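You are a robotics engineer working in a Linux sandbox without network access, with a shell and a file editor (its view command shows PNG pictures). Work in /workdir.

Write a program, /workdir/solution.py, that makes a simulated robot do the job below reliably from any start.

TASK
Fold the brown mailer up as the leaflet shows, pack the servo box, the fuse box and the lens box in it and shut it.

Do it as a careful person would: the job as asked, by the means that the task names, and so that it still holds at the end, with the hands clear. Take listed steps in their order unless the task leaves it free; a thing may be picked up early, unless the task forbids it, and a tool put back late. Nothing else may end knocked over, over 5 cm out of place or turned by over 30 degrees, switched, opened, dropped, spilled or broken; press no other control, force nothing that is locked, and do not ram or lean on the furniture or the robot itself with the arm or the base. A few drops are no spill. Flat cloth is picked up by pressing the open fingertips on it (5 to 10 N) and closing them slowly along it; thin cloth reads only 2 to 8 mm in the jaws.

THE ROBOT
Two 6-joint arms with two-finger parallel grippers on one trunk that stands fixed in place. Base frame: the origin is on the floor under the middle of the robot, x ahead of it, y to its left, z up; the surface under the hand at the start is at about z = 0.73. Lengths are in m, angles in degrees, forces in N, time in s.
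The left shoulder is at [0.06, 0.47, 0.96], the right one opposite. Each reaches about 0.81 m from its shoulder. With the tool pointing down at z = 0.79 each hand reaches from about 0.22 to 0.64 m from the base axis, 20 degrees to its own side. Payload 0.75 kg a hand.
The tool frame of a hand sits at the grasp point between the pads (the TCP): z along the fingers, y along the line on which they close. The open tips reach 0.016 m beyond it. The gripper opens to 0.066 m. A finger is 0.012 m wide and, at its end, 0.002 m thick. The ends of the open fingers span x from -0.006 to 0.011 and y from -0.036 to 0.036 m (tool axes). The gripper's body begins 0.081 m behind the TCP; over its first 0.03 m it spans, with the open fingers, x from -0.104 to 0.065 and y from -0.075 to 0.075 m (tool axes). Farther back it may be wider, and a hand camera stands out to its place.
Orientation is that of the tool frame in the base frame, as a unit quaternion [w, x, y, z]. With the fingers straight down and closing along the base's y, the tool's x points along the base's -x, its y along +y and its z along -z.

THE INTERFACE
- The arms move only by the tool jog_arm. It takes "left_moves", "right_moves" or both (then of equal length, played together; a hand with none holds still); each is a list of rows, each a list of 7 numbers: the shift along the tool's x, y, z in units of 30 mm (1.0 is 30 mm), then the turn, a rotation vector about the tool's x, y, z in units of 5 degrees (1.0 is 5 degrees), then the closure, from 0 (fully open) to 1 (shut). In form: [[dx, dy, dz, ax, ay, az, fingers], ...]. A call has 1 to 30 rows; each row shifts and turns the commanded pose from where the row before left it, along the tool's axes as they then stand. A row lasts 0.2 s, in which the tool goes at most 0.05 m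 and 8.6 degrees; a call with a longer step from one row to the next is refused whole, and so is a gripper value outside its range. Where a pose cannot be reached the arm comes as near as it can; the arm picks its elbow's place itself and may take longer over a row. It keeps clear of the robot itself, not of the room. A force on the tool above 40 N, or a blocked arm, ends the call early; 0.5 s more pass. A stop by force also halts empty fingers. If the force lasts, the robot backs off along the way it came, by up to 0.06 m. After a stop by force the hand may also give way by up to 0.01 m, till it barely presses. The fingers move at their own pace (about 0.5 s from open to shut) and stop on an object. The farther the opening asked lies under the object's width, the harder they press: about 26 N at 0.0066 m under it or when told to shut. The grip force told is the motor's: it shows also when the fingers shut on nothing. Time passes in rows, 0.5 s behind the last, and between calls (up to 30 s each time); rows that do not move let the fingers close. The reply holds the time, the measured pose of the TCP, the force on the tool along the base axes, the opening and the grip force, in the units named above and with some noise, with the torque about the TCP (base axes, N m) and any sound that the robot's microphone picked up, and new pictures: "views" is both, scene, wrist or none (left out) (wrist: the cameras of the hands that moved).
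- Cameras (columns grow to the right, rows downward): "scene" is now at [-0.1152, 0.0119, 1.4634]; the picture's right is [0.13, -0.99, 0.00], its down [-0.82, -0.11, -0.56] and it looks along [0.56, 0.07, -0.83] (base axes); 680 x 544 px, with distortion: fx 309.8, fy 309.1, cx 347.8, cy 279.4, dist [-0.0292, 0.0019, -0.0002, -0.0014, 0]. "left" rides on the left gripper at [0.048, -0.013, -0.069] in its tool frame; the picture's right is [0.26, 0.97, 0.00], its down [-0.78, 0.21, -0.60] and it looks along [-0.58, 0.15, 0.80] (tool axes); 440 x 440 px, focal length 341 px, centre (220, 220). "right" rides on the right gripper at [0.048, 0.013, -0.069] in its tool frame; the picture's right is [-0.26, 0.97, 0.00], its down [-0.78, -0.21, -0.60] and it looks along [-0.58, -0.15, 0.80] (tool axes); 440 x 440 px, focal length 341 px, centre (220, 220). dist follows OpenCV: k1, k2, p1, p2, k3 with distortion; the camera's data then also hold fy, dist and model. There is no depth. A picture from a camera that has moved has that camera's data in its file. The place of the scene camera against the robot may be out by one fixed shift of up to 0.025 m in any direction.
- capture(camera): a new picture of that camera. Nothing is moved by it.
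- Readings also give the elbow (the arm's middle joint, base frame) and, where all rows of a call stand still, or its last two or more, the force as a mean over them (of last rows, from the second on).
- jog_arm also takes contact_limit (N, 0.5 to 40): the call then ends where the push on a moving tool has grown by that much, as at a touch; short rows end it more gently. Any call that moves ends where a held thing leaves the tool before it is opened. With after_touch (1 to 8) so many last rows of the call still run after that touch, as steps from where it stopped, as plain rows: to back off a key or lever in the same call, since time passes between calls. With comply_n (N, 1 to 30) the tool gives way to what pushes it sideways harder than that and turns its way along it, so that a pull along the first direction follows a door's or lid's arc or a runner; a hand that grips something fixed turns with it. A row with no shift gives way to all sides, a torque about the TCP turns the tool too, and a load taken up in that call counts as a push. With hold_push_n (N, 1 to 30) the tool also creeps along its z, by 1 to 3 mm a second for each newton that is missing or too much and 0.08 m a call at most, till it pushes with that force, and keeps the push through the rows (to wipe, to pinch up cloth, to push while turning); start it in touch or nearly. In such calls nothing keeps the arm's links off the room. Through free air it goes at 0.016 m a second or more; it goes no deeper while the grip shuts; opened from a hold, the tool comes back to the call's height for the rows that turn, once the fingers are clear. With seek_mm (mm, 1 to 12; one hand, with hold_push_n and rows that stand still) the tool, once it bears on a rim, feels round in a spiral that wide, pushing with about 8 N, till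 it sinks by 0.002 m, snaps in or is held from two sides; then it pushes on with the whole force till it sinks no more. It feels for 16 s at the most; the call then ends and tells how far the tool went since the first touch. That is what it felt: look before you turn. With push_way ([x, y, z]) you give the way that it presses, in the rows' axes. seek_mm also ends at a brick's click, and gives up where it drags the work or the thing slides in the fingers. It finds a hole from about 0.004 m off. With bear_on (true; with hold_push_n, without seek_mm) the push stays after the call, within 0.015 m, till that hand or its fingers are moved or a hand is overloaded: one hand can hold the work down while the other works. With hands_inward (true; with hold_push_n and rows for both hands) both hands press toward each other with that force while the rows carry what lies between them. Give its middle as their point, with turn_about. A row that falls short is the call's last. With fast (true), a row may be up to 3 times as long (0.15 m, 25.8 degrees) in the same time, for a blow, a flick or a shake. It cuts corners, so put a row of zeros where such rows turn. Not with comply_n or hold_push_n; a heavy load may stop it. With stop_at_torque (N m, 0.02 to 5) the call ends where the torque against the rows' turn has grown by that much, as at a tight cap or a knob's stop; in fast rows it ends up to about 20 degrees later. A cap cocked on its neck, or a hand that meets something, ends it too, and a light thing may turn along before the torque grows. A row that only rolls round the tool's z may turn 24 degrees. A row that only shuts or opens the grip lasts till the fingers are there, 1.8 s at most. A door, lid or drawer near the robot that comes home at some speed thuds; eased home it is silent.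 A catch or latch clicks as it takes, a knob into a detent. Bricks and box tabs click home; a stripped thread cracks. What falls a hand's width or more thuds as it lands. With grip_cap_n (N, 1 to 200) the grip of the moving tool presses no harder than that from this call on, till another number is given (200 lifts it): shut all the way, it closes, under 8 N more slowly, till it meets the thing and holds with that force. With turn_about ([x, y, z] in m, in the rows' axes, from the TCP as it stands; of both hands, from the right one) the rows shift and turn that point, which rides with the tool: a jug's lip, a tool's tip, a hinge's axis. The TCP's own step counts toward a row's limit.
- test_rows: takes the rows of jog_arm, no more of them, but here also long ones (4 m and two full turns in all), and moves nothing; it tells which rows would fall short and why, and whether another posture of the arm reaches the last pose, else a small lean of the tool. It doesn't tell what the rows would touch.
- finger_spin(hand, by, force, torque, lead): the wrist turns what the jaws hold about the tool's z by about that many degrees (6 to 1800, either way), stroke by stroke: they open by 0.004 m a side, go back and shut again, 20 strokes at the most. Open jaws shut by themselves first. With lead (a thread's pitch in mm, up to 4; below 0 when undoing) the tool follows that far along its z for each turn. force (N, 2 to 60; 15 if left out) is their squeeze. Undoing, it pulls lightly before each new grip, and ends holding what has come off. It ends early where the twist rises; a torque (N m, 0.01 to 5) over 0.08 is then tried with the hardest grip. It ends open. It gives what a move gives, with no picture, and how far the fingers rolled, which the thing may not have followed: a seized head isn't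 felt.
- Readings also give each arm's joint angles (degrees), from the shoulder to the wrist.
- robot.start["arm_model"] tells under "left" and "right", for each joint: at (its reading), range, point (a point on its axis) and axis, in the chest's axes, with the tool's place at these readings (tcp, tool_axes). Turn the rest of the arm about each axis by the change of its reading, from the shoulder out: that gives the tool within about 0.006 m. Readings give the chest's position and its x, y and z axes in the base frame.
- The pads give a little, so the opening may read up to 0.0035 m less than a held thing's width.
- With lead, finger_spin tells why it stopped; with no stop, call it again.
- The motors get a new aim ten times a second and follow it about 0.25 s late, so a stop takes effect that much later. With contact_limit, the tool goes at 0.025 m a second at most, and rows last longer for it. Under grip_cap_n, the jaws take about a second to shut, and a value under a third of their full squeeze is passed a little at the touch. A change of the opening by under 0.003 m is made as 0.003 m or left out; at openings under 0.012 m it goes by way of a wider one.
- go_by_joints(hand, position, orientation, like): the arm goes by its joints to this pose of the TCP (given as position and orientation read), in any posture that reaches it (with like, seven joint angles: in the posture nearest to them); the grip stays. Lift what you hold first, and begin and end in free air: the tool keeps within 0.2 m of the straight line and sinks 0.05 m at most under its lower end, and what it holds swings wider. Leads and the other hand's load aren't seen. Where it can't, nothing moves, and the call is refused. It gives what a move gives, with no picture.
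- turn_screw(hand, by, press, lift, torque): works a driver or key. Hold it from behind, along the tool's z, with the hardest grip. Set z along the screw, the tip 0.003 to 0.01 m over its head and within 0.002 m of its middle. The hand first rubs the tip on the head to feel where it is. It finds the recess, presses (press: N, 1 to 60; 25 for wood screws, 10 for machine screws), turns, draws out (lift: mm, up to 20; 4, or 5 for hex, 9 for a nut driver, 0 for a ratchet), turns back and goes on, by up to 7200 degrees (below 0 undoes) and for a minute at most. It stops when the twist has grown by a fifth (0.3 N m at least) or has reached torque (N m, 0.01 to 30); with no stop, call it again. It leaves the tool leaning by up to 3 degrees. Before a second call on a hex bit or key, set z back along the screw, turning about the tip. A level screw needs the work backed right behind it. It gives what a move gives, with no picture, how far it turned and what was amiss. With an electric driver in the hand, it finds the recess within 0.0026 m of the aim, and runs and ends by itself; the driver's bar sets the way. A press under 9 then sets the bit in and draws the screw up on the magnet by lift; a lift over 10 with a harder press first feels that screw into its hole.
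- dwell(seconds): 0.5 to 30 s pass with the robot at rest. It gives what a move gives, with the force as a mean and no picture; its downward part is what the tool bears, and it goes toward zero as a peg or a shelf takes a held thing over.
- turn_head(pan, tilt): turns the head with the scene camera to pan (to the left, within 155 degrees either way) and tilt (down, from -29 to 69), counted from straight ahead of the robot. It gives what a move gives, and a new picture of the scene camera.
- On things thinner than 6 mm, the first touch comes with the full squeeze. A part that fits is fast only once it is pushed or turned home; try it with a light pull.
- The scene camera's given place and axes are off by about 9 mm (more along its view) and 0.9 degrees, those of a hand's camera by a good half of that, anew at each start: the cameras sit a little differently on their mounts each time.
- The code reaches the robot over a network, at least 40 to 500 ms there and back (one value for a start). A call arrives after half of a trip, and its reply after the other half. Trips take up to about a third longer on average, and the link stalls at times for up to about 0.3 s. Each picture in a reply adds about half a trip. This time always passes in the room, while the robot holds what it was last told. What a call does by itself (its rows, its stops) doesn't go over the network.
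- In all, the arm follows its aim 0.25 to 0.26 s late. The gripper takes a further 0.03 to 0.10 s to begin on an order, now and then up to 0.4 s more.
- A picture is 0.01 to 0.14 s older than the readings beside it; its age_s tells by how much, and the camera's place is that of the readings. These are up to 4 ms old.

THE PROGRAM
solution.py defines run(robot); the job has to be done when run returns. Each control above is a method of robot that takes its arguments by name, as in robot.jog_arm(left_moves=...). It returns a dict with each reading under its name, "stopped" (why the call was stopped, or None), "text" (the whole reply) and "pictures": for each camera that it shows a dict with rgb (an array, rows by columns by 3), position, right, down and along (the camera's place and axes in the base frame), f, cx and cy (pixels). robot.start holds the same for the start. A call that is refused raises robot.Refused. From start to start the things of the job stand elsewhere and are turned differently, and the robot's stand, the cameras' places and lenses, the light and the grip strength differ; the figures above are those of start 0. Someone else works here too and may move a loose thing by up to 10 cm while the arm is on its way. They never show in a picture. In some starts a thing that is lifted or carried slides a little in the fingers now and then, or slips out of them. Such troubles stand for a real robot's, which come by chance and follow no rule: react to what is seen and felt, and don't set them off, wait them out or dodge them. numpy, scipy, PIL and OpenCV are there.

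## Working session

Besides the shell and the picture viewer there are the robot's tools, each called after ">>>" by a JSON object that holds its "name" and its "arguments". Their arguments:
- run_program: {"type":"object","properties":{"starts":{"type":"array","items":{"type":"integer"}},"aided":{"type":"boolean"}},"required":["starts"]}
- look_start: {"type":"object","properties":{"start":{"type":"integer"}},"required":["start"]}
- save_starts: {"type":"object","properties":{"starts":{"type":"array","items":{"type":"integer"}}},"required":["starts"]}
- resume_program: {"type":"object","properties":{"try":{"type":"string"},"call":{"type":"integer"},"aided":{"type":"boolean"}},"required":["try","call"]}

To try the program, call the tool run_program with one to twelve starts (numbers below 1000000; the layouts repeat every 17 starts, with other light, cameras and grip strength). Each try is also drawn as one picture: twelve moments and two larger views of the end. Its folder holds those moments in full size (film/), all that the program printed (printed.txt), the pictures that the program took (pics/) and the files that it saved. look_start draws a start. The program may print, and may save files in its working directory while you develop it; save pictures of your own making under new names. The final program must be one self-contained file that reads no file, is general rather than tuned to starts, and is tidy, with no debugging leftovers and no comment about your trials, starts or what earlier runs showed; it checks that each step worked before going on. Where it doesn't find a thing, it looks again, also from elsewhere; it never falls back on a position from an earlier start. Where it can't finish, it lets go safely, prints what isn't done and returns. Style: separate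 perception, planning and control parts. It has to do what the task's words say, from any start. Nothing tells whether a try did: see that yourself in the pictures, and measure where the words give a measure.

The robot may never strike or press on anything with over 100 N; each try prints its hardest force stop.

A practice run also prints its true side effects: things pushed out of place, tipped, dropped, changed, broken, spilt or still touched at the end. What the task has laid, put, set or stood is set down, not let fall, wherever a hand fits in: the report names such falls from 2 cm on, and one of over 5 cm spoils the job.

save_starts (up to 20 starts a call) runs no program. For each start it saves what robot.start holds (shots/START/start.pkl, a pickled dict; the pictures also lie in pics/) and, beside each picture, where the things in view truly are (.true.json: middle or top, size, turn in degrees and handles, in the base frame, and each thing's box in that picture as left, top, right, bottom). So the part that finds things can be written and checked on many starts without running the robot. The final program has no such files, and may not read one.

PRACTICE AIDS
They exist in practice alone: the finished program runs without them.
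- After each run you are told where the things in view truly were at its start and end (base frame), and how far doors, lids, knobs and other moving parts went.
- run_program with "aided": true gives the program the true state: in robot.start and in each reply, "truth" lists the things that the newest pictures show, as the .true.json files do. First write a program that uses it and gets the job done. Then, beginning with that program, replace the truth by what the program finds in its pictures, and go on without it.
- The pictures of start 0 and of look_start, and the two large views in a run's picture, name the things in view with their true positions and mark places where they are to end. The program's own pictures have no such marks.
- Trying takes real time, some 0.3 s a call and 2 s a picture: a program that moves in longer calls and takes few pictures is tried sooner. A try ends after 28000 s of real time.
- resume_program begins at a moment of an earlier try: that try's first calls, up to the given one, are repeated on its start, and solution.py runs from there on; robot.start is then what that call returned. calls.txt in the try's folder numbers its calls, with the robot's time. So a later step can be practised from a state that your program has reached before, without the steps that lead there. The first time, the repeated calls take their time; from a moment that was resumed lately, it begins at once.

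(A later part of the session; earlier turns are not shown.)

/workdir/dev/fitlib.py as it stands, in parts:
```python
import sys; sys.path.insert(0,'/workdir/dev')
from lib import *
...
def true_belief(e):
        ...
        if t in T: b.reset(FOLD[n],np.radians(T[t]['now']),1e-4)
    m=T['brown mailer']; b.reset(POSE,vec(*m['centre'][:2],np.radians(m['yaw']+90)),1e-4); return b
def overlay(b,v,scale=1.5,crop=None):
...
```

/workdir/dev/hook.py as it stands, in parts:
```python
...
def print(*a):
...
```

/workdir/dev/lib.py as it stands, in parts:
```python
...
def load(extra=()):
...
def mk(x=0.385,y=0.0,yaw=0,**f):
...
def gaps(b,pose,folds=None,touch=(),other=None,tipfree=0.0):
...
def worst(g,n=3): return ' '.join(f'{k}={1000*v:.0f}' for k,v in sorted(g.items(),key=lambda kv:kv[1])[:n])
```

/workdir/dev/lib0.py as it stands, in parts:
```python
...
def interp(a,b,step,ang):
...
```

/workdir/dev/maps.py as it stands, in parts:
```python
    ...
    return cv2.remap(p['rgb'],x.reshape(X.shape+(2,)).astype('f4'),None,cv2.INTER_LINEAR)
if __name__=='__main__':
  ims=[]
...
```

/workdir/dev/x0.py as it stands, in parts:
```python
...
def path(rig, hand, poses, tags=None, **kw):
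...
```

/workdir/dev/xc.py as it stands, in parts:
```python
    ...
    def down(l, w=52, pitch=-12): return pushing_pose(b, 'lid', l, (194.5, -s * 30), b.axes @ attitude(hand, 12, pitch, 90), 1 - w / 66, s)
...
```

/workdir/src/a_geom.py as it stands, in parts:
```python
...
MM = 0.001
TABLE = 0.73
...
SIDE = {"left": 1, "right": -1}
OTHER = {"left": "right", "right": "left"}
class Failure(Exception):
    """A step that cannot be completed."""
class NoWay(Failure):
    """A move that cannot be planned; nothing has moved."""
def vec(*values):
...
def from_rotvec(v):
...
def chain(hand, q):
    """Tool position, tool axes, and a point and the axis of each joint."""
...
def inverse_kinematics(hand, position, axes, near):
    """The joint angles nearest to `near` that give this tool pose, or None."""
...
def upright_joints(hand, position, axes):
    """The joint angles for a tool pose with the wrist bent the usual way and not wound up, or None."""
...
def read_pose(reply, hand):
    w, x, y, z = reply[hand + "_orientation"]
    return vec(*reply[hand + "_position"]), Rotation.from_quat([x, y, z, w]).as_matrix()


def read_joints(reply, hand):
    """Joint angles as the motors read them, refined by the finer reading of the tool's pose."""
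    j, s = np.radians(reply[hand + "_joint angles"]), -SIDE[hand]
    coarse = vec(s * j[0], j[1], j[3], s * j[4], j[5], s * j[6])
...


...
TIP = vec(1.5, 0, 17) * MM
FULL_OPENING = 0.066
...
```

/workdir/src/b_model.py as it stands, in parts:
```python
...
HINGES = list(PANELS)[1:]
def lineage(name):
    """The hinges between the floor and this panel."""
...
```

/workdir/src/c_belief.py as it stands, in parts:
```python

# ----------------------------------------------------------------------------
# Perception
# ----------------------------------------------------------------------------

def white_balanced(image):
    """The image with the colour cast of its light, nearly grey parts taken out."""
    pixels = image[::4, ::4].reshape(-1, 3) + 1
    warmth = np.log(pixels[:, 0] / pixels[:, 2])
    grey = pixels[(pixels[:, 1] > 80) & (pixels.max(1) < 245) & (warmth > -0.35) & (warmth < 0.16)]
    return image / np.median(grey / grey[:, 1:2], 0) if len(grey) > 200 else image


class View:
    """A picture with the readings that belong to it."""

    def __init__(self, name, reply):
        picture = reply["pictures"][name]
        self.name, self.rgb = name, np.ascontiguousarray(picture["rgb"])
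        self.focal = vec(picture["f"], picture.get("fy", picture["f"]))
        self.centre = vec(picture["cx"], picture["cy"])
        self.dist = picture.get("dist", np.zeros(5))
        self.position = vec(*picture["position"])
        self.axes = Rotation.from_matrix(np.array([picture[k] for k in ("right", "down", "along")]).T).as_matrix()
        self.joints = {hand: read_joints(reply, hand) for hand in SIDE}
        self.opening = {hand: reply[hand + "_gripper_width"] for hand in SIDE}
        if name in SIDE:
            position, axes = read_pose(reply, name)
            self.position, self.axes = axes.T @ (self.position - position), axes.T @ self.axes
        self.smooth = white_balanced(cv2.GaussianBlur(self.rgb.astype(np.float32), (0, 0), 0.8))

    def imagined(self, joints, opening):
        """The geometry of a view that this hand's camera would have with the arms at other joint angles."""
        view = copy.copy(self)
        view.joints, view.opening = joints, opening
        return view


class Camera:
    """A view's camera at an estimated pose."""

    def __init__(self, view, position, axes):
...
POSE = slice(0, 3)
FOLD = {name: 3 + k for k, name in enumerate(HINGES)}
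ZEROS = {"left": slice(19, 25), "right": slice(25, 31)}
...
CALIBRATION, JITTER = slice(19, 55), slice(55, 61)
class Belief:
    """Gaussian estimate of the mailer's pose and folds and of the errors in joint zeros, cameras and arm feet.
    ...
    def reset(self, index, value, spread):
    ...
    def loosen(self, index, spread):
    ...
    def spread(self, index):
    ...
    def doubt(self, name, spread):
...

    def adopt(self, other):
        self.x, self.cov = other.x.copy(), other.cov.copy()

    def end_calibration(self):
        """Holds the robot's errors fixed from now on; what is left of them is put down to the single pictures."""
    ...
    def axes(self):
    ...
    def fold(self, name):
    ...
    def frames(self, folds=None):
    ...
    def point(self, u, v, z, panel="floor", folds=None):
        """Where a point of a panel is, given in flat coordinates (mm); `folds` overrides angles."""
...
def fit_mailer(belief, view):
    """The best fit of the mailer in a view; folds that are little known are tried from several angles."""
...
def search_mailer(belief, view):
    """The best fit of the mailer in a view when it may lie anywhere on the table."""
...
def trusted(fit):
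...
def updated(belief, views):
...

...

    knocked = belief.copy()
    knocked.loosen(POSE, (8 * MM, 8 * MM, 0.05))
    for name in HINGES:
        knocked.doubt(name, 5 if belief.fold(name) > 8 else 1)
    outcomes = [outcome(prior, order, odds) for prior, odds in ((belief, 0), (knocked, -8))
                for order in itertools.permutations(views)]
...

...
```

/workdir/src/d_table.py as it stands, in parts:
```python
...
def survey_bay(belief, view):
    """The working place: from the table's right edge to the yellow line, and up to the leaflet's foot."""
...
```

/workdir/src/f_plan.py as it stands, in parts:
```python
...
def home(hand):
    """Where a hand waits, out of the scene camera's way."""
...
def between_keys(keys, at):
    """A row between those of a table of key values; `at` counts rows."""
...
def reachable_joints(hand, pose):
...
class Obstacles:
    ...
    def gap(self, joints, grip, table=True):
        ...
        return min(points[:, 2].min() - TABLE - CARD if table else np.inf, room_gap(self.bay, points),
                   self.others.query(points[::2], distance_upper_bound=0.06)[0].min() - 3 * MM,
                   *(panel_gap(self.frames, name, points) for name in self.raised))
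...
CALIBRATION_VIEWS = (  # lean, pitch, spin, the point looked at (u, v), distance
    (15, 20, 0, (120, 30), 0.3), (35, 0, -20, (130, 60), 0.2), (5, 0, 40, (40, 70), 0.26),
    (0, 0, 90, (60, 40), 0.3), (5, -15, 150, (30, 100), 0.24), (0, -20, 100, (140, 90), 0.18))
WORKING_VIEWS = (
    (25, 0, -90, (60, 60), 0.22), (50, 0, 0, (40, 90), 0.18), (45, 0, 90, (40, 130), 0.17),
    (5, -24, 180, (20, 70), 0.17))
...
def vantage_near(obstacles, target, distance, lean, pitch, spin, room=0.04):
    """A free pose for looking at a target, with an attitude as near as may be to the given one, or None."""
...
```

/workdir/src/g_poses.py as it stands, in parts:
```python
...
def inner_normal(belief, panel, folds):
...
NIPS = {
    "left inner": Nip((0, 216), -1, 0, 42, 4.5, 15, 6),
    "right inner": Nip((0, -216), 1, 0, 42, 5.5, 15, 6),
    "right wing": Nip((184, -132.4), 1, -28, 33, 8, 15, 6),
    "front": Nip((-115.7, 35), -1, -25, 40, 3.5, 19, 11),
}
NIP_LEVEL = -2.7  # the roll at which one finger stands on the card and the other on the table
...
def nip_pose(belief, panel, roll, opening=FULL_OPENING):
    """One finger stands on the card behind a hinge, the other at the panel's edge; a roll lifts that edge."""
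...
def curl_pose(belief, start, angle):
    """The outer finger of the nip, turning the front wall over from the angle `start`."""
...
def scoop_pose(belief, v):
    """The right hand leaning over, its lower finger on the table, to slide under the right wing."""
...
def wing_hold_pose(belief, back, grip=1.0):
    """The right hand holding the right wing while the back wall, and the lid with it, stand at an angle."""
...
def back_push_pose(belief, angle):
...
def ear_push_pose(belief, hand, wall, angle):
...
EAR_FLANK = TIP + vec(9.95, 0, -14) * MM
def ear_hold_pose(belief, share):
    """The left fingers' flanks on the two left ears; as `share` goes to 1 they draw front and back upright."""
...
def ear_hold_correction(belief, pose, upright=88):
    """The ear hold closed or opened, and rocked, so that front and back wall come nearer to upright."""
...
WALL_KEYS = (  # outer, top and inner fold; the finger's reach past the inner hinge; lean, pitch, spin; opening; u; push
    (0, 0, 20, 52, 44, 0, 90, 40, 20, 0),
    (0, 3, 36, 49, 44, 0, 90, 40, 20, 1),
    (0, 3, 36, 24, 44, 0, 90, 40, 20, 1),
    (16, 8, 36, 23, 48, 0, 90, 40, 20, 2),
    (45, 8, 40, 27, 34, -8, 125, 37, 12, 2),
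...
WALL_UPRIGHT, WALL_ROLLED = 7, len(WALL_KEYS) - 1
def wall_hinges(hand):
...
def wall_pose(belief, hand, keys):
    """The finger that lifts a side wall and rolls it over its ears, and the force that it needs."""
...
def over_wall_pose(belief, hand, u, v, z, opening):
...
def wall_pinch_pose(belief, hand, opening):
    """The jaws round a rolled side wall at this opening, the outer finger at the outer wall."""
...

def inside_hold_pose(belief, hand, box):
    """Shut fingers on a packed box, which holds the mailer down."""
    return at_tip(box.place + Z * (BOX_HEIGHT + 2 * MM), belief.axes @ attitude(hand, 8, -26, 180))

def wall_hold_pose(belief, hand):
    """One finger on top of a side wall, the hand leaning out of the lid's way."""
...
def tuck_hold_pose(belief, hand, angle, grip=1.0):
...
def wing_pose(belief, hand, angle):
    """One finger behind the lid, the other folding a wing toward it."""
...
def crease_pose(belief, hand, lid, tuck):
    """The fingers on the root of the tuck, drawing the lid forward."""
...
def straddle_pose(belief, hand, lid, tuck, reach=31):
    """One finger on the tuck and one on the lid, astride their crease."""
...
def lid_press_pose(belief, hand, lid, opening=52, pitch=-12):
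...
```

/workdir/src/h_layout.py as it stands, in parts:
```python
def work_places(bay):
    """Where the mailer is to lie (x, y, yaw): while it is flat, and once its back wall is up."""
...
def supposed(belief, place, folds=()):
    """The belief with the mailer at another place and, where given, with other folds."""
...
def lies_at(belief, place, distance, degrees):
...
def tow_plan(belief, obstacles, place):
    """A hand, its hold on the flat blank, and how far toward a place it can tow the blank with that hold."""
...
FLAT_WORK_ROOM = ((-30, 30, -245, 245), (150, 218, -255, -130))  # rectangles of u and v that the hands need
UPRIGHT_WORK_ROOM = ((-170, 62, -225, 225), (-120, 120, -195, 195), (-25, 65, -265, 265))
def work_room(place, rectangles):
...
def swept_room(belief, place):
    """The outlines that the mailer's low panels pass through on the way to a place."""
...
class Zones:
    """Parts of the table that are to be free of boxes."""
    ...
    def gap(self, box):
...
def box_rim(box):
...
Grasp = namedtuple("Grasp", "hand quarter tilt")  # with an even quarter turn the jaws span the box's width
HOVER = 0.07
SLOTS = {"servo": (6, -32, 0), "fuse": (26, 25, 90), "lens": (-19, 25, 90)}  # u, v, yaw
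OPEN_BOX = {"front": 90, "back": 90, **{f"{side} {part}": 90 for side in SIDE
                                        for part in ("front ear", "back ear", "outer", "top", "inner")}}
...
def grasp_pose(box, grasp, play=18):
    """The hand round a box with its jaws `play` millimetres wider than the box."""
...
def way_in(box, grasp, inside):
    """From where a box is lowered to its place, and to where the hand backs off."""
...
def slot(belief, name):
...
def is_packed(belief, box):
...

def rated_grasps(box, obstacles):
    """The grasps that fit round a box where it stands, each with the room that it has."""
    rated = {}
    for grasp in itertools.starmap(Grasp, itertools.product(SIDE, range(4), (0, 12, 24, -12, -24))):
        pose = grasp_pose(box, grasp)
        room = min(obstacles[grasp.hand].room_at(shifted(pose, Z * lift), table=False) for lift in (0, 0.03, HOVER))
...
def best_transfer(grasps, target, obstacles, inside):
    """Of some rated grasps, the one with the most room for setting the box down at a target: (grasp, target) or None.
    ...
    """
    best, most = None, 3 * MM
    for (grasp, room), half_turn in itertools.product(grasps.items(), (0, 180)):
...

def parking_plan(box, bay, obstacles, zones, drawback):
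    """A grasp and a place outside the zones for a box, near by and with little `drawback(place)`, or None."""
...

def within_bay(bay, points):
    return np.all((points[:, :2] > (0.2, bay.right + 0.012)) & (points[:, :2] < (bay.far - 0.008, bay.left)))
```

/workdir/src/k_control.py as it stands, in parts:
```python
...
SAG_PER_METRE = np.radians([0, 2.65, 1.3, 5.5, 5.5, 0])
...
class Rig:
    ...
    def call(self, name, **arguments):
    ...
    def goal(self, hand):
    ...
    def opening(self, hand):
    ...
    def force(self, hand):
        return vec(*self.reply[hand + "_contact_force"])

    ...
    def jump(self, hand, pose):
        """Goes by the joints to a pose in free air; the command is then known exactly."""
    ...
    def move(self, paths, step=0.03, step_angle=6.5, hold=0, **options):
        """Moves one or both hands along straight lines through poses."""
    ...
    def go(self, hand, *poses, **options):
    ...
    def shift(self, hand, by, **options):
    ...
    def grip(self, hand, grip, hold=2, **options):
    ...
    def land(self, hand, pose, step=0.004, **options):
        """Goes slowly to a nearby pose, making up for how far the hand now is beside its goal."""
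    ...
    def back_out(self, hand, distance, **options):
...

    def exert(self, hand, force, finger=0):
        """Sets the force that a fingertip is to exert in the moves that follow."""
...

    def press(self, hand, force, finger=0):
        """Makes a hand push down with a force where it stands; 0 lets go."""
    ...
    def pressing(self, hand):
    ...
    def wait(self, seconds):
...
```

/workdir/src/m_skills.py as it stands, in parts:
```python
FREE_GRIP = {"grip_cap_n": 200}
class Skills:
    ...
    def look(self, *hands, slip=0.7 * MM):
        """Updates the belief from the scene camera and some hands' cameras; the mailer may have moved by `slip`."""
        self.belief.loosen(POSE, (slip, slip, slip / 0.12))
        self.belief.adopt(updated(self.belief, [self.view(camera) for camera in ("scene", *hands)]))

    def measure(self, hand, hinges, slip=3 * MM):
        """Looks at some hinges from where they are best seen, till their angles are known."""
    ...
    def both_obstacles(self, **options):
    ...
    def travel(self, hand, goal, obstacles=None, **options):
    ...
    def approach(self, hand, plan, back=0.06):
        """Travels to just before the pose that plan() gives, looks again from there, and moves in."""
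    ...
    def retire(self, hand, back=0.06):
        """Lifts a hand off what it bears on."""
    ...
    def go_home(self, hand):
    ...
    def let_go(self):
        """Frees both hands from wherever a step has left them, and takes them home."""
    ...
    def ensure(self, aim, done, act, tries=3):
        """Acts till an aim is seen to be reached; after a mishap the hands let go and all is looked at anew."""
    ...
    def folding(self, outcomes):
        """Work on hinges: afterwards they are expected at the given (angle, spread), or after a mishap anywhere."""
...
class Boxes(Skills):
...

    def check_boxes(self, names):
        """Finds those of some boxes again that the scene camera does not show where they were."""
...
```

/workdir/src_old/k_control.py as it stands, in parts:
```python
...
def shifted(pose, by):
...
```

```bash
cd /workdir && python3 - <<'E'
s=open('src/k_control.py').read()
a=s.index('    def exert('); b=s.index('    def press(')
s=s[:a]+'''    def exert(self, hand, force, finger=0, at=TIP):
        """Sets the force that a point of a finger is to exert in the moves that follow."""
        self.arms[hand].push = np.zeros(3) + force
        self.arms[hand].pusher = at + Y * finger * self.opening(hand) / 2

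'''+s[b:]
open('src/k_control.py','w').write(s)

s=open('src/c_belief.py').read()
s=s.replace('''    def adopt(self, other):''','''    def unsettle(self, slip, creep):
        """Allows for the mailer having slipped (m) and for its raised folds having crept (degrees)."""
        self.loosen(POSE, (slip, slip, slip / 0.12))
        for name in HINGES:
            if any(self.fold(hinge) > 4 for hinge in lineage(name)):
                self.doubt(name, creep)

    def adopt(self, other):''')
s=s.replace('''    knocked.loosen(POSE, (8 * MM, 8 * MM, 0.05))
    for name in HINGES:
        knocked.doubt(name, 5 if belief.fold(name) > 8 else 1)
''','''    knocked.unsettle(8 * MM, 5)
''')
open('src/c_belief.py','w').write(s)

s=open('src/m_skills.py').read()
s=s.replace('''        self.belief.loosen(POSE, (slip, slip, slip / 0.12))
        self.belief.adopt''','''        self.belief.unsettle(slip, 0.7)
        self.belief.adopt''')
s=s.replace('''    def check_boxes(self, names):''','''    def box(self, name):
        if name not in self.boxes:
            self.find_box(name)
        return self.boxes[name]

    def check_boxes(self, names):''')
s+='''
    def park(self, names, zones, later=None):
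        """Moves one of some boxes out of some zones, if it may be to where it is no hindrance later and easy to pack."""
        packing = supposed(self.belief, work_places(self.bay)[1], OPEN_BOX) if later else self.belief
        for name in names:
            plan = parking_plan(self.box(name), self.bay, self.both_obstacles(without=name), zones, later,
                                slot(packing, name), self.both_obstacles(belief=packing, without=name))
            if plan:
                return self.transfer(name, *plan)
        raise NoWay(f"no free place for the {' or '.join(names)} box")

    def make_room(self, needed, later):
        """Clears the outlines `needed` of boxes, and as far as there is room also those needed `later`."""
        def standing_in(zones):
            return [name for name in BOX_SIZE if zones.gap(self.box(name)) < 2 * MM]

        needed, later = Zones(needed), Zones(later)
        self.check_boxes(BOX_SIZE)
        self.ensure("move the boxes out of the way", lambda: not standing_in(needed),
                    lambda: self.park(standing_in(needed), needed, later), tries=8)
'''
open('src/m_skills.py','w').write(s)

s=open('src/h_layout.py').read()
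s=s.replace('''def rated_grasps(box, obstacles):
    """The grasps that fit round a box where it stands, each with the room that it has."""
    rated = {}
    for grasp in itertools.starmap(Grasp, itertools.product(SIDE, range(4), (0, 12, 24, -12, -24))):
''','''def rated_grasps(box, obstacles, grasps=GRASPS):
    """The grasps that fit round a box where it stands, each with the room that it has."""
    rated = {}
    for grasp in grasps:
''')
s=s.replace('HOVER = 0.07\n','GRASPS = list(itertools.starmap(Grasp, itertools.product(SIDE, range(4), (0, 12, 24, -12, -24))))\nHOVER = 0.07\n')
a=s.index('def parking_plan'); b=s.index('def within_bay')
s=s[:a]+'''def parking_plan(box, bay, obstacles, zones, later, target, packing_obstacles):
    """A grasp and a place outside some zones for a box, or None.

    Near places are preferred, those outside the zones `later`, and those from which one grasp takes the box to its target.
    """
    grasps = rated_grasps(box, obstacles)
    packing = [grasp for grasp in GRASPS if best_transfer({grasp: 1}, target, packing_obstacles, True)]
    places = [Box(box.name, vec(x, y, TABLE), yaw) for x in np.arange(bay.far - 0.03, 0.22, -0.0125)
              for y in np.arange(bay.right + 0.035, bay.left - 0.02, 0.02) for yaw in (0, 90, 45, 135)]
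    costed = [(np.linalg.norm(place.place - box.place) + 0.3 * bool(later and later.gap(place) < 6 * MM), place)
              for place in places if within_bay(bay, box_rim(place)) and zones.gap(place) > 6 * MM]
    best, least = None, np.inf
    for cost, place in sorted(costed, key=lambda item: item[0]):
        if cost < least:
            cost += 0 if rated_grasps(place, packing_obstacles, packing) else 0.2 if later else np.inf
            transfer = cost < least and best_transfer(grasps, place, obstacles, False)
            if transfer:
                best, least = transfer, cost
    return best


'''+s[b:]
open('src/h_layout.py','w').write(s)

open('src/n_job.py','w').write('''

# ----------------------------------------------------------------------------
# The job, step by step
# ----------------------------------------------------------------------------

class Job(Boxes):

    def steps(self):
        return [("find the mailer and calibrate the arms", self.get_bearings),
                ("lay the blank out within reach", self.lay_out),
                ("lift the edges of the side walls", self.lift_side_edges),
                ("raise the back wall", self.raise_back),
                ("raise the front wall", self.raise_front),
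                ("turn the ears in", self.turn_ears),
                ("fold and lock the side walls", self.fold_sides),
                ("pack the boxes", self.pack_boxes),
                ("bend the tuck and the wings", self.bend_flaps),
                ("shut the lid", self.shut_lid)]

    def reach_fold(self, hinge, least, act):
        self.ensure(f"fold the {hinge} part", lambda: self.belief.fold(hinge) >= least, act)

    def get_bearings(self):
        for hand in SIDE:
            self.rig.jump(hand, home(hand))
        for head in (None, (0, 56), (12, 62), (-12, 50)):
            if head:
                self.rig.call("turn_head", pan=head[0], tilt=head[1])
            view = self.view("scene")
            fit = search_mailer(self.belief, view)
            self.bay = survey_bay(fit.belief, view) if trusted(fit) and fit.score > 40 else None
            if self.bay:
                break
        else:
            raise Failure("the mailer and its bay are not to be seen")
        self.belief.adopt(fit.belief)
        self.ensure("calibrate the arms", lambda: all(self.belief.spread(ZEROS[hand])[3:].max() < 0.012 for hand in SIDE),
                    lambda: self.calibrate(CALIBRATION_VIEWS))
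        self.bay = survey_bay(self.belief, self.view("scene")) or self.bay

    def calibrate(self, views):
        """Learns the arms' and cameras' errors by looking at the flat blank in many attitudes."""
        for hand in SIDE:
            for *angles, (u, v), distance in views:
                pose = vantage_near(self.obstacles(hand), self.belief.point(u, SIDE[hand] * v, 0), distance, *angles)
                if pose is not None:
                    with contextlib.suppress(NoWay):
                        self.travel(hand, pose, hold=2)
                        self.look(hand, slip=0)
            self.go_home(hand)

    def lay_out(self):
        flat, upright = work_places(self.bay)

        def tow():
            self.make_room(swept_room(self.belief, flat) + work_room(flat, FLAT_WORK_ROOM),
                           work_room(upright, UPRIGHT_WORK_ROOM))
            for hand in SIDE:
                self.go_home(hand)
            hand, hold, place = tow_plan(self.belief, self.both_obstacles(), flat)
            self.anchor(hand, hold)
            self.tow(hand, place)
            self.go_home(hand)
            self.look()

        self.ensure("tow the blank", lambda: lies_at(self.belief, flat, 6 * MM, 2.5), tow, tries=5)
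        self.calibrate(WORKING_VIEWS)
        self.belief.end_calibration()
        self.make_room(swept_room(self.belief, flat) + work_room(flat, FLAT_WORK_ROOM),
                       work_room(upright, UPRIGHT_WORK_ROOM))

    def nip(self, hand, panel):
        """Spans a flat panel with the jaws and rolls the hand over the inner finger, which creases the panel up."""
        rig, nip = self.rig, NIPS[panel]

        def pose(roll, opening=FULL_OPENING):
            return nip_pose(self.belief, panel, roll, opening)

        self.approach(hand, lambda: shifted(pose(NIP_LEVEL), 8 * MM * Z))
        rig.land(hand, pose(NIP_LEVEL))
        for stroke in range(2):
            rig.press(hand, nip.push, nip.finger)
            if stroke == 0:
                rig.go(hand, pose(NIP_LEVEL, FULL_OPENING - (nip.gap + 3) * MM), hold=1)
            rig.grip(hand, 1.0, hold=3, grip_cap_n=6)
            for roll, easing in ((4, False), (nip.roll / 2, False), (nip.roll, False), (nip.roll - 22, True)):
                rig.exert(hand, -Z * nip.push * (0.7 if easing else 1), nip.finger)
                rig.go(hand, pose(roll, rig.opening(hand))._replace(grip=1.0), step_angle=3.5,
                       grip_cap_n=6 if easing else nip.squeeze)
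            rig.exert(hand, -4 * Z, nip.finger)
            level = [pose(NIP_LEVEL)] if stroke == 0 or panel == "front" else []
            rig.go(hand, pose(nip.roll - 22), *level, step_angle=4, **FREE_GRIP)

    def lift_edge(self, hand, panel, rest):
        def act():
            self.go_home(OTHER[hand])
            with self.folding({panel: (rest, 8)}):
                self.nip(hand, panel)
            self.retire(hand)
            self.measure(hand, [panel])

        self.reach_fold(panel, 0.6 * rest, act)

    def lift_side_edges(self):
        for hand in SIDE:
            self.lift_edge(hand, hand + " inner", 20)

    def raise_back(self):
        def by_the_wing():
            self.lift_edge("right", "right wing", 5)
            self.anchor("left")
            with self.folding({"back": (48, 15), "lid": (1, 3), "tuck": (0, 2), "right wing": (15, 8)}):
                self.swing_back_up()
            self.measure("right", ["back", "lid", "right wing"])

        def by_the_tuck():
            self.anchor("left")
            with self.folding({"back": (61, 8), "lid": (1, 3), "tuck": (0, 3)}):
                self.bend("right", "back", 136, lambda angle: back_push_pose(self.belief, angle), "tuck", 0.1785, 0.22)
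            self.measure("right", ["back", "lid", "tuck"])

        self.reach_fold("back", 30, by_the_wing)
        self.reach_fold("back", 56, by_the_tuck)

    def swing_back_up(self):
        """Slides a finger under the right wing, grips it, and swings the lid and the back wall up by it."""
        rig = self.rig

        def hold(back, grip=1.0):
            return wing_hold_pose(self.belief, back, grip)

        self.approach("right", lambda: scoop_pose(self.belief, -145))
        rig.go("right", scoop_pose(self.belief, -112), hold(0, 0.0), step=0.006)
        rig.go("right", *(hold(0, grip) for grip in np.linspace(0.1, 0.9, 9)))
        rig.go("right", hold(0), hold=3, grip_cap_n=14)
        for angles in (np.linspace(8, 102, 12), np.linspace(92, 60, 4)):
            rig.go("right", *map(hold, angles), step=0.012)
        rig.grip("right", 0.6, **FREE_GRIP)
        rig.back_out("right", 0.05)

    def keep_in_place(self, hand):
        """Anchors the mailer with a hand at the place where its walls are folded."""
        place = work_places(self.bay)[1]

        def tow():
            self.anchor(hand)
            self.tow(hand, place)

        self.ensure("tow the mailer", lambda: lies_at(self.belief, place, 8 * MM, 3), tow)
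        self.anchor(hand)

    def raise_front(self):
        def act():
            self.keep_in_place("left")
            with self.folding({"front": (22, 8)}):
                self.nip("right", "front")
            self.look("right")
            if self.belief.fold("front") > 10:
                with self.folding({"front": (60, 15)}):
                    self.curl_front()
            self.retire("right")
            self.measure("right", ["front"])

        room = work_room(work_places(self.bay)[1], UPRIGHT_WORK_ROOM)
        self.make_room(room, room)
        self.reach_fold("front", 52, act)

    def curl_front(self):
        """Turns the nipped front wall right over with the outer finger, so that it stays well up."""
        rig, start, inward = self.rig, self.belief.fold("front"), self.belief.axes @ X

        def pose(angle):
            return curl_pose(self.belief, start, angle)

        rig.exert("right", 0)
        rig.go("right", shifted(pose(start), -4 * MM * inward))
        rig.exert("right", 3 * inward, at=TIP + 0.02 * Y)
        rig.go("right", pose(start), hold=1)
        for part in (np.linspace(start, 43, 4)[1:], (50, 57, 64), (72, 80, 90), (97, 104, 111), (118, 125, 132, 139)):
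            force = 4 * inward if part[-1] <= 90 else 5 * inner_normal(self.belief, "front", {"front": part[-1]})
            rig.exert("right", force, at=TIP + 0.02 * Y)
            rig.go("right", *map(pose, part), step=0.005)
        rig.wait(10)
        rig.exert("right", 0)
        rig.go("right", *map(pose, (125, 110, 95, 80)), shifted(pose(80), -0.01 * inward), step=0.008)

    def turn_ear(self, hand, wall):
        ear = f"{hand} {wall} ear"

        def act():
            if not self.rig.pressing(OTHER[hand]):
                self.keep_in_place(OTHER[hand])
            if self.rig.pressing(hand):
                self.retire(hand)
            with self.folding({ear: (90, 15), wall: (self.belief.fold(wall), 4)}):
                self.bend(hand, ear, 150, lambda angle: ear_push_pose(self.belief, hand, wall, angle), ear, 0.0353, 0.07)
            self.measure(hand, [ear, wall])

        self.reach_fold(ear, 80, act)

    def turn_ears(self):
        for hand, wall in itertools.product(("right", "left"), ("back", "front")):
            self.turn_ear(hand, wall)

    def is_locked(self, hand):
        outer, top, inner = map(self.belief.fold, wall_hinges(hand))
        return abs(outer - 90) < 8 and abs(top + inner - 180) < 14

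    def fold_sides(self):
        def right_wall():
            self.anchor("right")
            closing = self.hold_ears()
            self.retire("right")
            self.fold_wall("right", lambda: self.draw_upright(closing))

        def left_wall():
            self.clamp("right")
            if self.rig.pressing("left"):
                self.rig.exert("left", 0)
                self.rig.shift("left", 0.012 * Z + 0.01 * self.belief.axes @ Y, step=0.004)
                self.retire("left")
            self.fold_wall("left")

        self.ensure("lock the right wall", lambda: self.is_locked("right"), right_wall)
        self.ensure("lock the left wall", lambda: self.is_locked("left"), left_wall)
        self.let_go()

    def hold_ears(self):
        """Draws front and back wall most of the way up by their left ears; gives the poses that draw them farther."""
        rig = self.rig
        self.approach("left", lambda: shifted(ear_hold_pose(self.belief, 0), 0.012 * Z))
        poses = [ear_hold_pose(self.belief, share / 10) for share in range(9)]
        with self.folding({"front": (76, 6), "back": (76, 6)}):
            rig.land("left", poses[0])
            rig.exert("left", -6 * Z, at=EAR_FLANK)
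            rig.go("left", poses[0], hold=1)
            rig.go("left", *poses[1:7], step=0.002)
            rig.exert("left", -12 * Z, at=EAR_FLANK)
            rig.go("left", poses[6], hold=1)
        for wall in ("front", "back"):
            self.belief.doubt(f"left {wall} ear", 6)
        self.look("left", slip=2 * MM)
        return poses[7:]

    def draw_upright(self, poses):
        """Closes the hold on the ears till front and back wall stand upright."""
        walls = ("front", "back")
        for _ in range(4):
            with self.folding({wall: (max(self.belief.fold(wall), 84), 4) for wall in walls}):
                self.rig.go("left", *poses, step=0.002, step_angle=2, hold=2)
            self.look(*SIDE, slip=1.5 * MM)
            if all(abs(self.belief.fold(wall) - 88) < 2.2 for wall in walls):
                break
            poses = [ear_hold_correction(self.belief, self.rig.goal("left"))]

    def fold_wall(self, hand, when_upright=None):
        """Lifts a side wall, rolls it over the ears and presses its tabs home."""
        rig, s, hinges = self.rig, SIDE[hand], wall_hinges(hand)

        def pose(at):
            return wall_pose(self.belief, hand, between_keys(keys, at))

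        def follow(first, last):
            for at in np.arange(first + 0.5, last + 0.1, 0.5):
                rig.exert(hand, pose(at)[1], at=TIP + 0.018 * s * Y)
                rig.go(hand, *(pose(at - less / 8)[0] for less in (3, 2, 1, 0)), step=0.008, hold=int(at > WALL_UPRIGHT))

        keys = np.array(WALL_KEYS, float)
        keys[0, 2] = self.belief.fold(hand + " inner") - 3
        self.approach(hand, lambda: shifted(pose(0)[0], 0.02 * s * self.belief.axes @ Y))
        with self.folding(dict(zip(hinges, ((90, 3), (8, 8), (34, 8))))):
            rig.go(hand, pose(0)[0], step=0.008)
            follow(0, WALL_UPRIGHT)
        if when_upright:
            when_upright()
        else:
            self.look(hand, slip=1.5 * MM)
        standing = {name: (90, 4) for name in ("front", "back", hand + " front ear", hand + " back ear")}
        with self.folding({**standing, **{name: (90, 15) for name in hinges}}):
            follow(WALL_UPRIGHT, WALL_ROLLED)
            self.lock_wall(hand)
        self.measure(hand, hinges)

    def lock_wall(self, hand):
        """Pinches the rolled wall together and presses it down till both tabs have clicked."""
        rig, clicks = self.rig, self.rig.clicks

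        def pinch(opening):
            return wall_pinch_pose(self.belief, hand, opening)

        rig.exert(hand, 2 * Z)
        rig.go(hand, pinch(28), step=0.003)
        rig.go(hand, pinch(20)._replace(grip=1.0), hold=2)
        rig.go(hand, pinch(9.4)._replace(grip=1.0), step=0.003, hold=3)
        for force in (14, 28, 8):
            rig.exert(hand, -force * Z)
            rig.go(hand, rig.goal(hand), hold=3)
        rig.grip(hand, 0.7)
        rig.exert(hand, 0)
        rig.back_out(hand, 0.07)
        if rig.clicks < clicks + 2:
            rig.go(hand, over_wall_pose(self.belief, hand, 0, 88.5, 76, 4), hold=2)
            rig.land(hand, over_wall_pose(self.belief, hand, 0, 88.5, 64, 4))
            rig.press(hand, 22)
            rig.wait(1)
            rig.press(hand, 0)
            rig.shift(hand, 0.015 * Z)

    def clamp(self, hand):
        """Holds the mailer by a locked side wall."""
        self.approach(hand, lambda: over_wall_pose(self.belief, hand, 10, 89.7, 75, 26), back=0.01)
        self.rig.land(hand, over_wall_pose(self.belief, hand, 10, 89.7, 35, 26), step=0.015)
        self.rig.grip(hand, 1.0, hold=4)
        self.rig.press(hand, 8)

    def pack(self, name):
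        def act():
            obstacles = self.both_obstacles(without=name)
            plan = best_transfer(rated_grasps(self.box(name), obstacles), slot(self.belief, name), obstacles, True)
            if plan:
                self.transfer(name, *plan, inside=True)
            else:
                self.park([name], Zones(swept_room(self.belief, self.belief.x[POSE])))

        self.ensure(f"pack the {name} box", lambda: is_packed(self.belief, self.box(name)), act, tries=6)

    def pack_boxes(self):
        self.look(slip=2 * MM)
        for name in SLOTS:
            self.pack(name)

    def hold_inside(self, hand):
        if not self.rig.pressing(hand):
            box = self.boxes["fuse" if hand == "left" else "servo"]
            spot = box.place - 9 * MM * self.belief.axes @ X
            self.approach(hand, lambda: shifted(inside_hold_pose(self.belief, hand, spot), 8 * MM * Z), back=0.035)
            self.rig.land(hand, inside_hold_pose(self.belief, hand, spot))
            self.rig.press(hand, 15)

    def bend_flaps(self):
        def bend(hand, hinge, rest, move):
            def act():
                if self.rig.pressing(hand):
                    self.go_home(hand)
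                self.hold_inside(OTHER[hand])
                with self.folding({hinge: (rest, 15), "lid": (self.belief.fold("lid"), 3)}):
                    move(hand)
                self.measure(hand, [hinge, "lid"])

            self.reach_fold(hinge, 0.82 * rest, act)

        self.go_home("right")
        bend("right", "tuck", 60, self.bend_tuck)
        bend("right", "right wing", 103, self.bend_wing)
        self.go_home("right")
        bend("left", "left wing", 103, self.bend_wing)

    def bend_tuck(self, hand):
        rig = self.rig

        def pose(angle, grip=1.0):
            return tuck_hold_pose(self.belief, hand, angle, grip)

        self.approach(hand, lambda: pose(self.belief.fold("tuck"), 0.6))
        rig.grip(hand, 1.0, hold=4, grip_cap_n=14)
        rig.go(hand, *map(pose, np.linspace(self.belief.fold("tuck"), 105, 13)), step_angle=5)
        rig.wait(6)
        rig.go(hand, *map(pose, np.linspace(105, 68, 5)), step_angle=5)
        rig.grip(hand, 0.7, **FREE_GRIP)
        rig.back_out(hand, 0.07)

    def bend_wing(self, hand):
        """Folds a wing right over and pinches it to the lid, so that it springs back no farther than square."""
        rig, wing = self.rig, hand + " wing"

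        def pose(angle):
            return wing_pose(self.belief, hand, angle)

        def normal(angle):
            return inner_normal(self.belief, wing, {wing: angle})

        self.approach(hand, lambda: shifted(pose(self.belief.fold(wing)), -0.01 * normal(self.belief.fold(wing))), 0.04)
        angles = [self.belief.fold(wing)] + [a for a in (30, 60, 90, 115, 140) if a > self.belief.fold(wing) + 5]
        for first, last in zip(angles, angles[1:]):
            force = 3 * normal(last - 10) * ((0.3, 1, 0) if last > 120 else 1)
            rig.exert(hand, force, at=TIP + 0.025 * SIDE[hand] * Y)
            rig.go(hand, *map(pose, np.linspace(first, last, 5)[1:]), step=0.006)
        rig.exert(hand, 0)
        rig.go(hand, pose(160), pose(175)._replace(grip=1.0), hold=4, grip_cap_n=9)
        rig.wait(10)
        rig.go(hand, *map(pose, (160, 140, 120, 100, 80)), step=0.008, **FREE_GRIP)
        rig.back_out(hand, 0.04)

    def hold_wall(self, hand):
        self.bear_on(hand, lambda: wall_hold_pose(self.belief, hand), 18, -SIDE[hand])

    def shut_lid(self):
        def crease():
            self.hold_wall("right")
            with self.folding({"lid": (49, 10), "tuck": (60, 8)}):
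                self.crease_lid("left")
            self.measure("left", ["lid", "tuck"])

        def shut():
            self.reach_fold("lid", 35, crease)
            self.hold_wall("right")
            with self.folding({"lid": (88, 12), "tuck": (90, 4), "left wing": (90, 4), "right wing": (90, 4)}):
                self.tuck_in("left")
            self.go_home("right")
            self.measure("left", ["lid"])

        self.let_go()
        self.reach_fold("lid", 86, shut)

    def crease_lid(self, hand):
        """Draws the lid forward by the root of its tuck and holds it there till its crease has set."""
        rig = self.rig

        def pose(lid, tuck):
            return crease_pose(self.belief, hand, lid, tuck)

        def short_of_tuck():
            return shifted(pose(self.belief.fold("lid"), self.belief.fold("tuck")), -8 * MM * inner_normal(self.belief, "tuck", {}))

        self.approach(hand, short_of_tuck, back=0.02)
        rig.go(hand, pose(self.belief.fold("lid"), self.belief.fold("tuck")), step=0.004)
        angles = [self.belief.fold("lid")] + [a for a in (12, 25, 40, 55, 68, 78) if a > self.belief.fold("lid") + 3]
        for first, last in zip(angles, angles[1:]):
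            along, _, across = self.belief.frames({"lid": last})["lid"][0].T
            rig.exert(hand, 2.7 * across - 4 * along)
            rig.go(hand, pose((first + last) / 2, 72), pose(last, 72), step=0.008)
        rig.wait(10)
        rig.exert(hand, 0)
        rig.go(hand, pose(65, 65), pose(52, 60), pose(40, 55), step=0.008)
        self.retire(hand, 0.02)

    def tuck_in(self, hand):
        """Squeezes the tuck under the lid, steers it in behind the front wall, and presses the lid down."""
        rig, s = self.rig, SIDE[hand]

        def angles(at):
            keys = [(self.belief.fold("lid"), self.belief.fold("tuck")), (53, 78), (54, 96), (55, 113), (62, 114), (70, 107)]
            return between_keys(keys, at)

        def pose(at):
            return straddle_pose(self.belief, hand, *angles(at))

        self.approach(hand, lambda: shifted(pose(0), 8 * MM * Z), back=0.02)
        for at in np.arange(0.5, 5.1, 0.5):
            folds = dict(zip(("lid", "tuck"), angles(at)))
            rig.exert(hand, min(3, 1 + at) * inner_normal(self.belief, "tuck", folds)
                      + np.interp(at, (0, 3, 5), (0, 1, 2.5)) * inner_normal(self.belief, "lid", folds))
            rig.go(hand, pose(at - 0.25), pose(at), step=0.005, step_angle=3)
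        rig.exert(hand, -3 * Z, at=TIP + 0.025 * s * Y)
        rig.go(hand, lid_press_pose(self.belief, hand, 71, 46, -24), lid_press_pose(self.belief, hand, 72), step_angle=3)
        rig.go(hand, *(lid_press_pose(self.belief, hand, lid) for lid in (78, 84, 91)), step=0.005)
        rig.press(hand, 6, s)
        rig.wait(10)
        self.retire(hand)


def run(robot):
    job = Job(robot)
    steps = job.steps()
    try:
        while steps:
            steps[0][1]()
            steps.pop(0)
        print("The mailer is folded, packed and shut.")
    except Failure as failure:
        print(f"Stopped: {failure}. Not done: {'; '.join(name for name, _ in steps)}.")
    with contextlib.suppress(Failure):
        job.let_go()
''')
s=open('src/g_poses.py').read()
s=s.replace('''def inside_hold_pose(belief, hand, box):
    """Shut fingers on a packed box, which holds the mailer down."""
    return at_tip(box.place + Z''','''def inside_hold_pose(belief, hand, spot):
    """Shut fingers on the packed box that stands at a spot, which holds the mailer down."""
    return at_tip(spot + Z''')
open('src/g_poses.py','w').write(s)
E
cat > dev/dry.py <<'E'
"""Kinematic dry run: no pictures, folds as expected."""
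import sys; sys.path.insert(0,'/workdir/dev')
from lib import *
import lib
NS=Job.__init__.__globals__
BAYS={}
class Refused(Exception): pass
class Fake:
    Refused=Refused
    def __init__(s,start):
        s.start=pickle.load(open(f'/workdir/shots/{start}/start.pkl','rb')); s.n=0; s.t=0
        s.cmd={h:Pose(*read_pose(s.start,h),0.0) for h in SIDE}; s.q={h:read_joints(s.start,h) for h in SIDE}; s.width={h:None for h in SIDE}
    def reply(s):
        s.n+=1; r=dict(stopped=None,text='')
        for h in SIDE:
            q=s.q[h]; tool,axes,piv,d=chain(h,q); sag=SAG_PER_METRE*(d*np.cross(tool-0.12*axes[:,2]-piv,-Z)).sum(1); q=q+sag
            p,a=chain(h,q)[:2]; x,y,z,w=Rotation.from_matrix(a).as_quat(); k=-SIDE[h]; j=np.degrees(q)
            r.update({h+'_position':p,h+'_orientation':(w,x,y,z),h+'_joint angles':[k*j[0],j[1],0,j[2],k*j[3],j[4],k*j[5]],h+'_gripper_width':FULL_OPENING*(1-s.cmd[h].grip),h+'_contact_force':np.zeros(3)})
        return r
    def jog_arm(s,**kw):
        for h in SIDE:
            for row in kw.get(h+'_moves',[]):
                c=s.cmd[h]; s.cmd[h]=Pose(c.position+c.axes@vec(*row[:3])*0.03,c.axes@from_rotvec(np.radians(vec(*row[3:6])*5)),row[6]); s.t+=0.2
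                q=inverse_kinematics(h,*s.cmd[h][:2],s.q[h])
                if q is None: raise Failure('OUT OF REACH')
                if np.abs(q-s.q[h]).max()>np.radians(25) or np.any(np.abs(q)>np.radians([175,105,165,178,128,178])): print('   joints',h,where(),np.degrees(q).round(),np.degrees(np.abs(q-s.q[h]).max()).round())
                s.q[h]=q
        s.t+=0.7; return s.reply()
    def go_by_joints(s,hand,position,orientation,**kw):
        w,x,y,z=orientation; s.cmd[hand]=Pose(vec(*position),Rotation.from_quat([x,y,z,w]).as_matrix(),s.cmd[hand].grip); s.q[hand]=upright_joints(hand,*s.cmd[hand][:2]); return s.reply()
    def dwell(s,seconds): s.t+=seconds; return s.reply()
def where():
    f=sys._getframe(); out=[]
    while f:
        if isinstance(f.f_locals.get('self'),Job) and f.f_code.co_name not in('ensure','reach_fold','<lambda>','act'): out.append(f.f_code.co_name)
        f=f.f_back
    return '/'.join(out[::-1][-3:])
class Dry(Job):
    def setup(s,start,bay,rng=None):
        T={t['name']:t for t in json.load(open(f'/workdir/shots/{start}/pics/000_scene.true.json'))}
        m=T['brown mailer']; s.belief.reset(POSE,vec(*m['centre'][:2],np.radians(m['yaw']+90)),1e-3); s.bay=bay
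        s.belief.reset(CALIBRATION,0,1e-4)
        s.true={n:Box(n,vec(*T[n+' box']['centre'][:2],TABLE),T[n+' box']['yaw']) for n in BOX_SIZE}
        for c in ('scene','left','right'): s.last_views[c]=View(c,s.rig.reply)
        for h in SIDE: s.rig.jump(h,home(h))
        s.log=[]
    def get_bearings(s): s.calibrate(CALIBRATION_VIEWS)
    def look(s,*h,slip=0):
        for k in FOLD.values(): s.belief.reset(k,s.belief.x[k],0.01 if s.belief.x[k] else 1e-4)
        s.belief.reset(POSE,s.belief.x[POSE],1e-3)
    def find_box(s,name):
        if not s.inspect(name,s.true[name].place): raise Failure('cannot inspect '+name)
    def sight_box(s,hand,name,near): s.boxes[name]=s.true[name]; return True
    def check_boxes(s,names): [s.box(n) for n in names]
    def holds(s,h,w): return True
    def transfer(s,name,grasp,target,inside=False):
        print(f'   {"pack" if inside else "PARK"} {name} {tuple(grasp)} {s.boxes[name].place[:2].round(3)} -> {target.place[:2].round(3)} {target.yaw%180:.0f}')
        old=s.pick; 
        def pick(n,g):
            ok=old(n,g); s.true[name]=target; return ok
        s.pick=pick
        try: super().transfer(name,grasp,target,inside)
        finally: del s.pick
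def main(start,upto=99):
    r=Fake(start); j=Dry(r); j.setup(start,Bay(*BAYS[start])); t=time.time(); print('start',start,j.bay)
    for name,step in j.steps()[:upto]:
        try: step()
        except Failure as f: print('  FAILED',name,f); break
    print(f'  calls {r.n} sim {r.t:.0f}s cpu {time.time()-t:.0f}s')
if __name__=='__main__':
    BAYS.update(pickle.load(open('/workdir/dev/bays.pkl','rb')))
    upto=int(sys.argv[1])
    for s in sys.argv[2:]: main(int(s),upto)
E
python3 - <<'E'
import sys; sys.path.insert(0,'/workdir/dev')
from lib import *
for s in range(17):
    st=pickle.load(open(f'/workdir/shots/{s}/start.pkl','rb')); v=View('scene',st); b=Belief()
    T={t['name']:t for t in json.load(open(f'/workdir/shots/{s}/pics/000_scene.true.json'))}
    m=T['brown mailer']; b.reset(POSE,vec(*m['centre'][:2],np.radians(m['yaw']+90)),0.02)
    f=fit_mailer(b,v); print(s,round(f.score),f.found,f.expected,survey_bay(f.belief,v), T.get('measuring glass',{}).get('centre'))
E
```

```text
Traceback (most recent call last):
  File "<stdin>", line 5, in <module>
TypeError: string indices must be integers, not 'str'
```

```bash
cd /workdir && python3 -c "
import json; d=json.load(open('shots/0/pics/000_scene.true.json')); print(d.keys())"; sed -i "s#json.load(open(f'/workdir/shots/{start}/pics/000_scene.true.json'))#json.load(open(f'/workdir/shots/{start}/pics/000_scene.true.json'))['things']#" dev/dry.py
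python3 - <<'E'
import sys; sys.path.insert(0,'/workdir/dev')
from lib import *
for s in range(17):
    st=pickle.load(open(f'/workdir/shots/{s}/start.pkl','rb')); v=View('scene',st); b=Belief()
    T={t['name']:t for t in json.load(open(f'/workdir/shots/{s}/pics/000_scene.true.json'))['things']}
    m=T['brown mailer']; b.reset(POSE,vec(*m['centre'][:2],np.radians(m['yaw']+90)),0.02)
    f=fit_mailer(b,v); bay=survey_bay(f.belief,v); print(s,round(f.score),f.found,f.expected,bay and np.round(bay,3), T.get('measuring glass',{}).get('centre'))
E
```

```text
dict_keys(['time_s', 'things'])
0 178 50 50 None [0.405, 0.48, 0.763]
1 174 48 48 [-0.326  0.306  0.596] [0.355, 0.38, 0.763]
2 204 54 56 [-0.326  0.303  0.602] None
3 146 41 43 None [0.355, 0.43, 0.763]
4 188 52 54 [-0.275  0.354  0.653] None
5 175 47 51 None [0.405, 0.43, 0.763]
6 183 51 53 [-0.275  0.354  0.656] [0.405, 0.43, 0.763]
7 207 56 60 None [0.405, 0.33, 0.763]
8 106 31 31 None [0.305, 0.48, 0.763]
9 208 56 58 [-0.287  0.342  0.608] [0.355, 0.43, 0.763]
10 176 47 47 [-0.335  0.294  0.602] [0.355, 0.38, 0.763]
11 123 36 37 None [0.355, 0.53, 0.763]
12 208 58 58 [-0.329  0.3    0.602] [0.355, 0.38, 0.763]
13 127 36 39 None [0.355, 0.38, 0.763]
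14 210 56 57 [-0.224  0.405  0.659] [0.405, 0.48, 0.763]
15 103 32 37 None [0.305, 0.48, 0.763]
16 173 48 51 [-0.326  0.3    0.605] [0.355, 0.38, 0.763]
```

```bash
cd /workdir && python3 - <<'E'
import json,pickle
B={}
for s in range(17):
    T={t['name']:t for t in json.load(open(f'/workdir/shots/{s}/pics/000_scene.true.json'))['things']}
    g=T.get('measuring glass',{}).get('centre') or {2:(0.355,0.38),4:(0.405,0.43)}[s]
    B[s]=(g[1]-0.078-0.63,g[1]-0.078,g[0]+0.25)
pickle.dump(B,open('dev/bays.pkl','wb'))
E
time python3 dev/dry.py 99 4 2>&1 | tail -40
```

```text
start 4 Bay(right=-0.278, left=0.352, far=0.655)
   PARK servo ('right', 0, 0) [ 0.438 -0.231] -> [ 0.525 -0.223] 90
   pack servo ('right', 0, 24) [ 0.525 -0.223] -> [ 0.386 -0.032] 0
While trying to pack the fuse box: no free place for the fuse box.
While trying to pack the fuse box: no free place for the fuse box.
While trying to pack the fuse box: no free place for the fuse box.
While trying to pack the fuse box: no free place for the fuse box.
While trying to pack the fuse box: no free place for the fuse box.
While trying to pack the fuse box: no free place for the fuse box.
  FAILED pack the boxes could not pack the fuse box
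  calls 388 sim 875s cpu 28s
real	0m28.192s
user	0m28.275s
sys	0m0.064s
```

```bash
cd /workdir && cat > /tmp/t.py <<'E'
import sys; sys.path.insert(0,'/workdir/dev')
from lib import *
b=supposed(mk(),vec(0.38,0,0),OPEN_BOX); bay=Bay(-0.278,0.352,0.655)
sv=slot(b,'servo')
for name in SLOTS:
  for hand in SIDE:
    for tilt in (0,12,24,30):
        t=slot(b,name); q=(2 if name=='servo' else 1); g=Grasp(hand,q,tilt)
        out=[]
        for p in (grasp_pose(t,g,5),way_in(t,g,True)):
            j=reachable_joints(hand,p)
            out.append('unreach '+str(np.degrees(upright_joints(hand,*p[:2])).round()) if j is None else worst(gaps(b,p),3)+f' q5={np.degrees(j[4]):.0f}')
        print(name,hand,tilt,out)
E
python3 /tmp/t.py
```

```text
servo left 0 ['unreach [-57.  70.  30.   0.  80. 123.]', 'unreach [-57.  66.  22.   0.  92. 123.]']
servo left 12 ['lid=5 floor=6 right inner=6 q5=65', 'tuck=22 lid=29 front=39 q5=73']
servo left 24 ['right inner=4 right top=5 floor=5 q5=56', 'front=32 right front ear=39 right outer=39 q5=62']
servo left 30 ['front=2 floor=4 right inner=4 q5=54', 'front=24 plate=31 right top=37 q5=60']
servo right 0 ['lid=-1 right top=7 floor=7 q5=64', 'tuck=-1 lid=8 right wing=20 q5=74']
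servo right 12 ['lid=5 floor=6 right inner=6 q5=52', 'tuck=22 lid=29 front=39 q5=61']
servo right 24 ['right inner=4 right top=5 floor=5 q5=45', 'front=32 right front ear=39 right outer=39 q5=52']
servo right 30 ['front=2 floor=4 right inner=4 q5=43', 'front=24 plate=31 right top=37 q5=50']
fuse left 0 ['lid=-1 tuck=-0 left wing=1 q5=68', 'lid=-1 tuck=-1 left wing=1 q5=78']
fuse left 12 ['lid=-1 floor=6 left top=6 q5=55', 'tuck=2 lid=18 left wing=32 q5=63']
fuse left 24 ['left top=5 left inner=5 floor=5 q5=47', 'front=39 left inner=39 left front ear=39 q5=54']
fuse left 30 ['left top=4 floor=4 left inner=5 q5=44', 'left top=36 left inner=36 front=37 q5=51']AttributeError: 'NoneType' object has no attribute 'degrees'

The above exception was the direct cause of the following exception:

Traceback (most recent call last):
  File "/tmp/t.py", line 12, in <module>
    out.append('unreach '+str(np.degrees(upright_joints(hand,*p[:2])).round()) if j is None else worst(gaps(b,p),3)+f' q5={np.degrees(j[4]):.0f}')
                              ~~~~~~~~~~^^^^^^^^^^^^^^^^^^^^^^^^^^^^^
TypeError: loop of ufunc does not support argument 0 of type NoneType which has no callable degrees method
```

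```bash
cd /workdir && sed -i 's/distance_upper_bound=0.06)\[0\].min() - 3 \* MM,/distance_upper_bound=0.06)[0].min(),/' src/f_plan.py && sed -i 's/best, most = None, 3 \* MM/best, most = None, 2 * MM/' src/h_layout.py && (python3 dev/dry.py 99 4 0 1 2 3 5 6 7 > /tmp/d1.txt 2>&1 & python3 dev/dry.py 99 8 9 10 11 12 13 14 15 16 > /tmp/d2.txt 2>&1; wait); cat /tmp/d1.txt /tmp/d2.txt | uniq | cut -c1-150
```

```text
Still running in the background as job /tmp/bash_jobs.1000/06cc20d0e7e7 (pid 9368).
```

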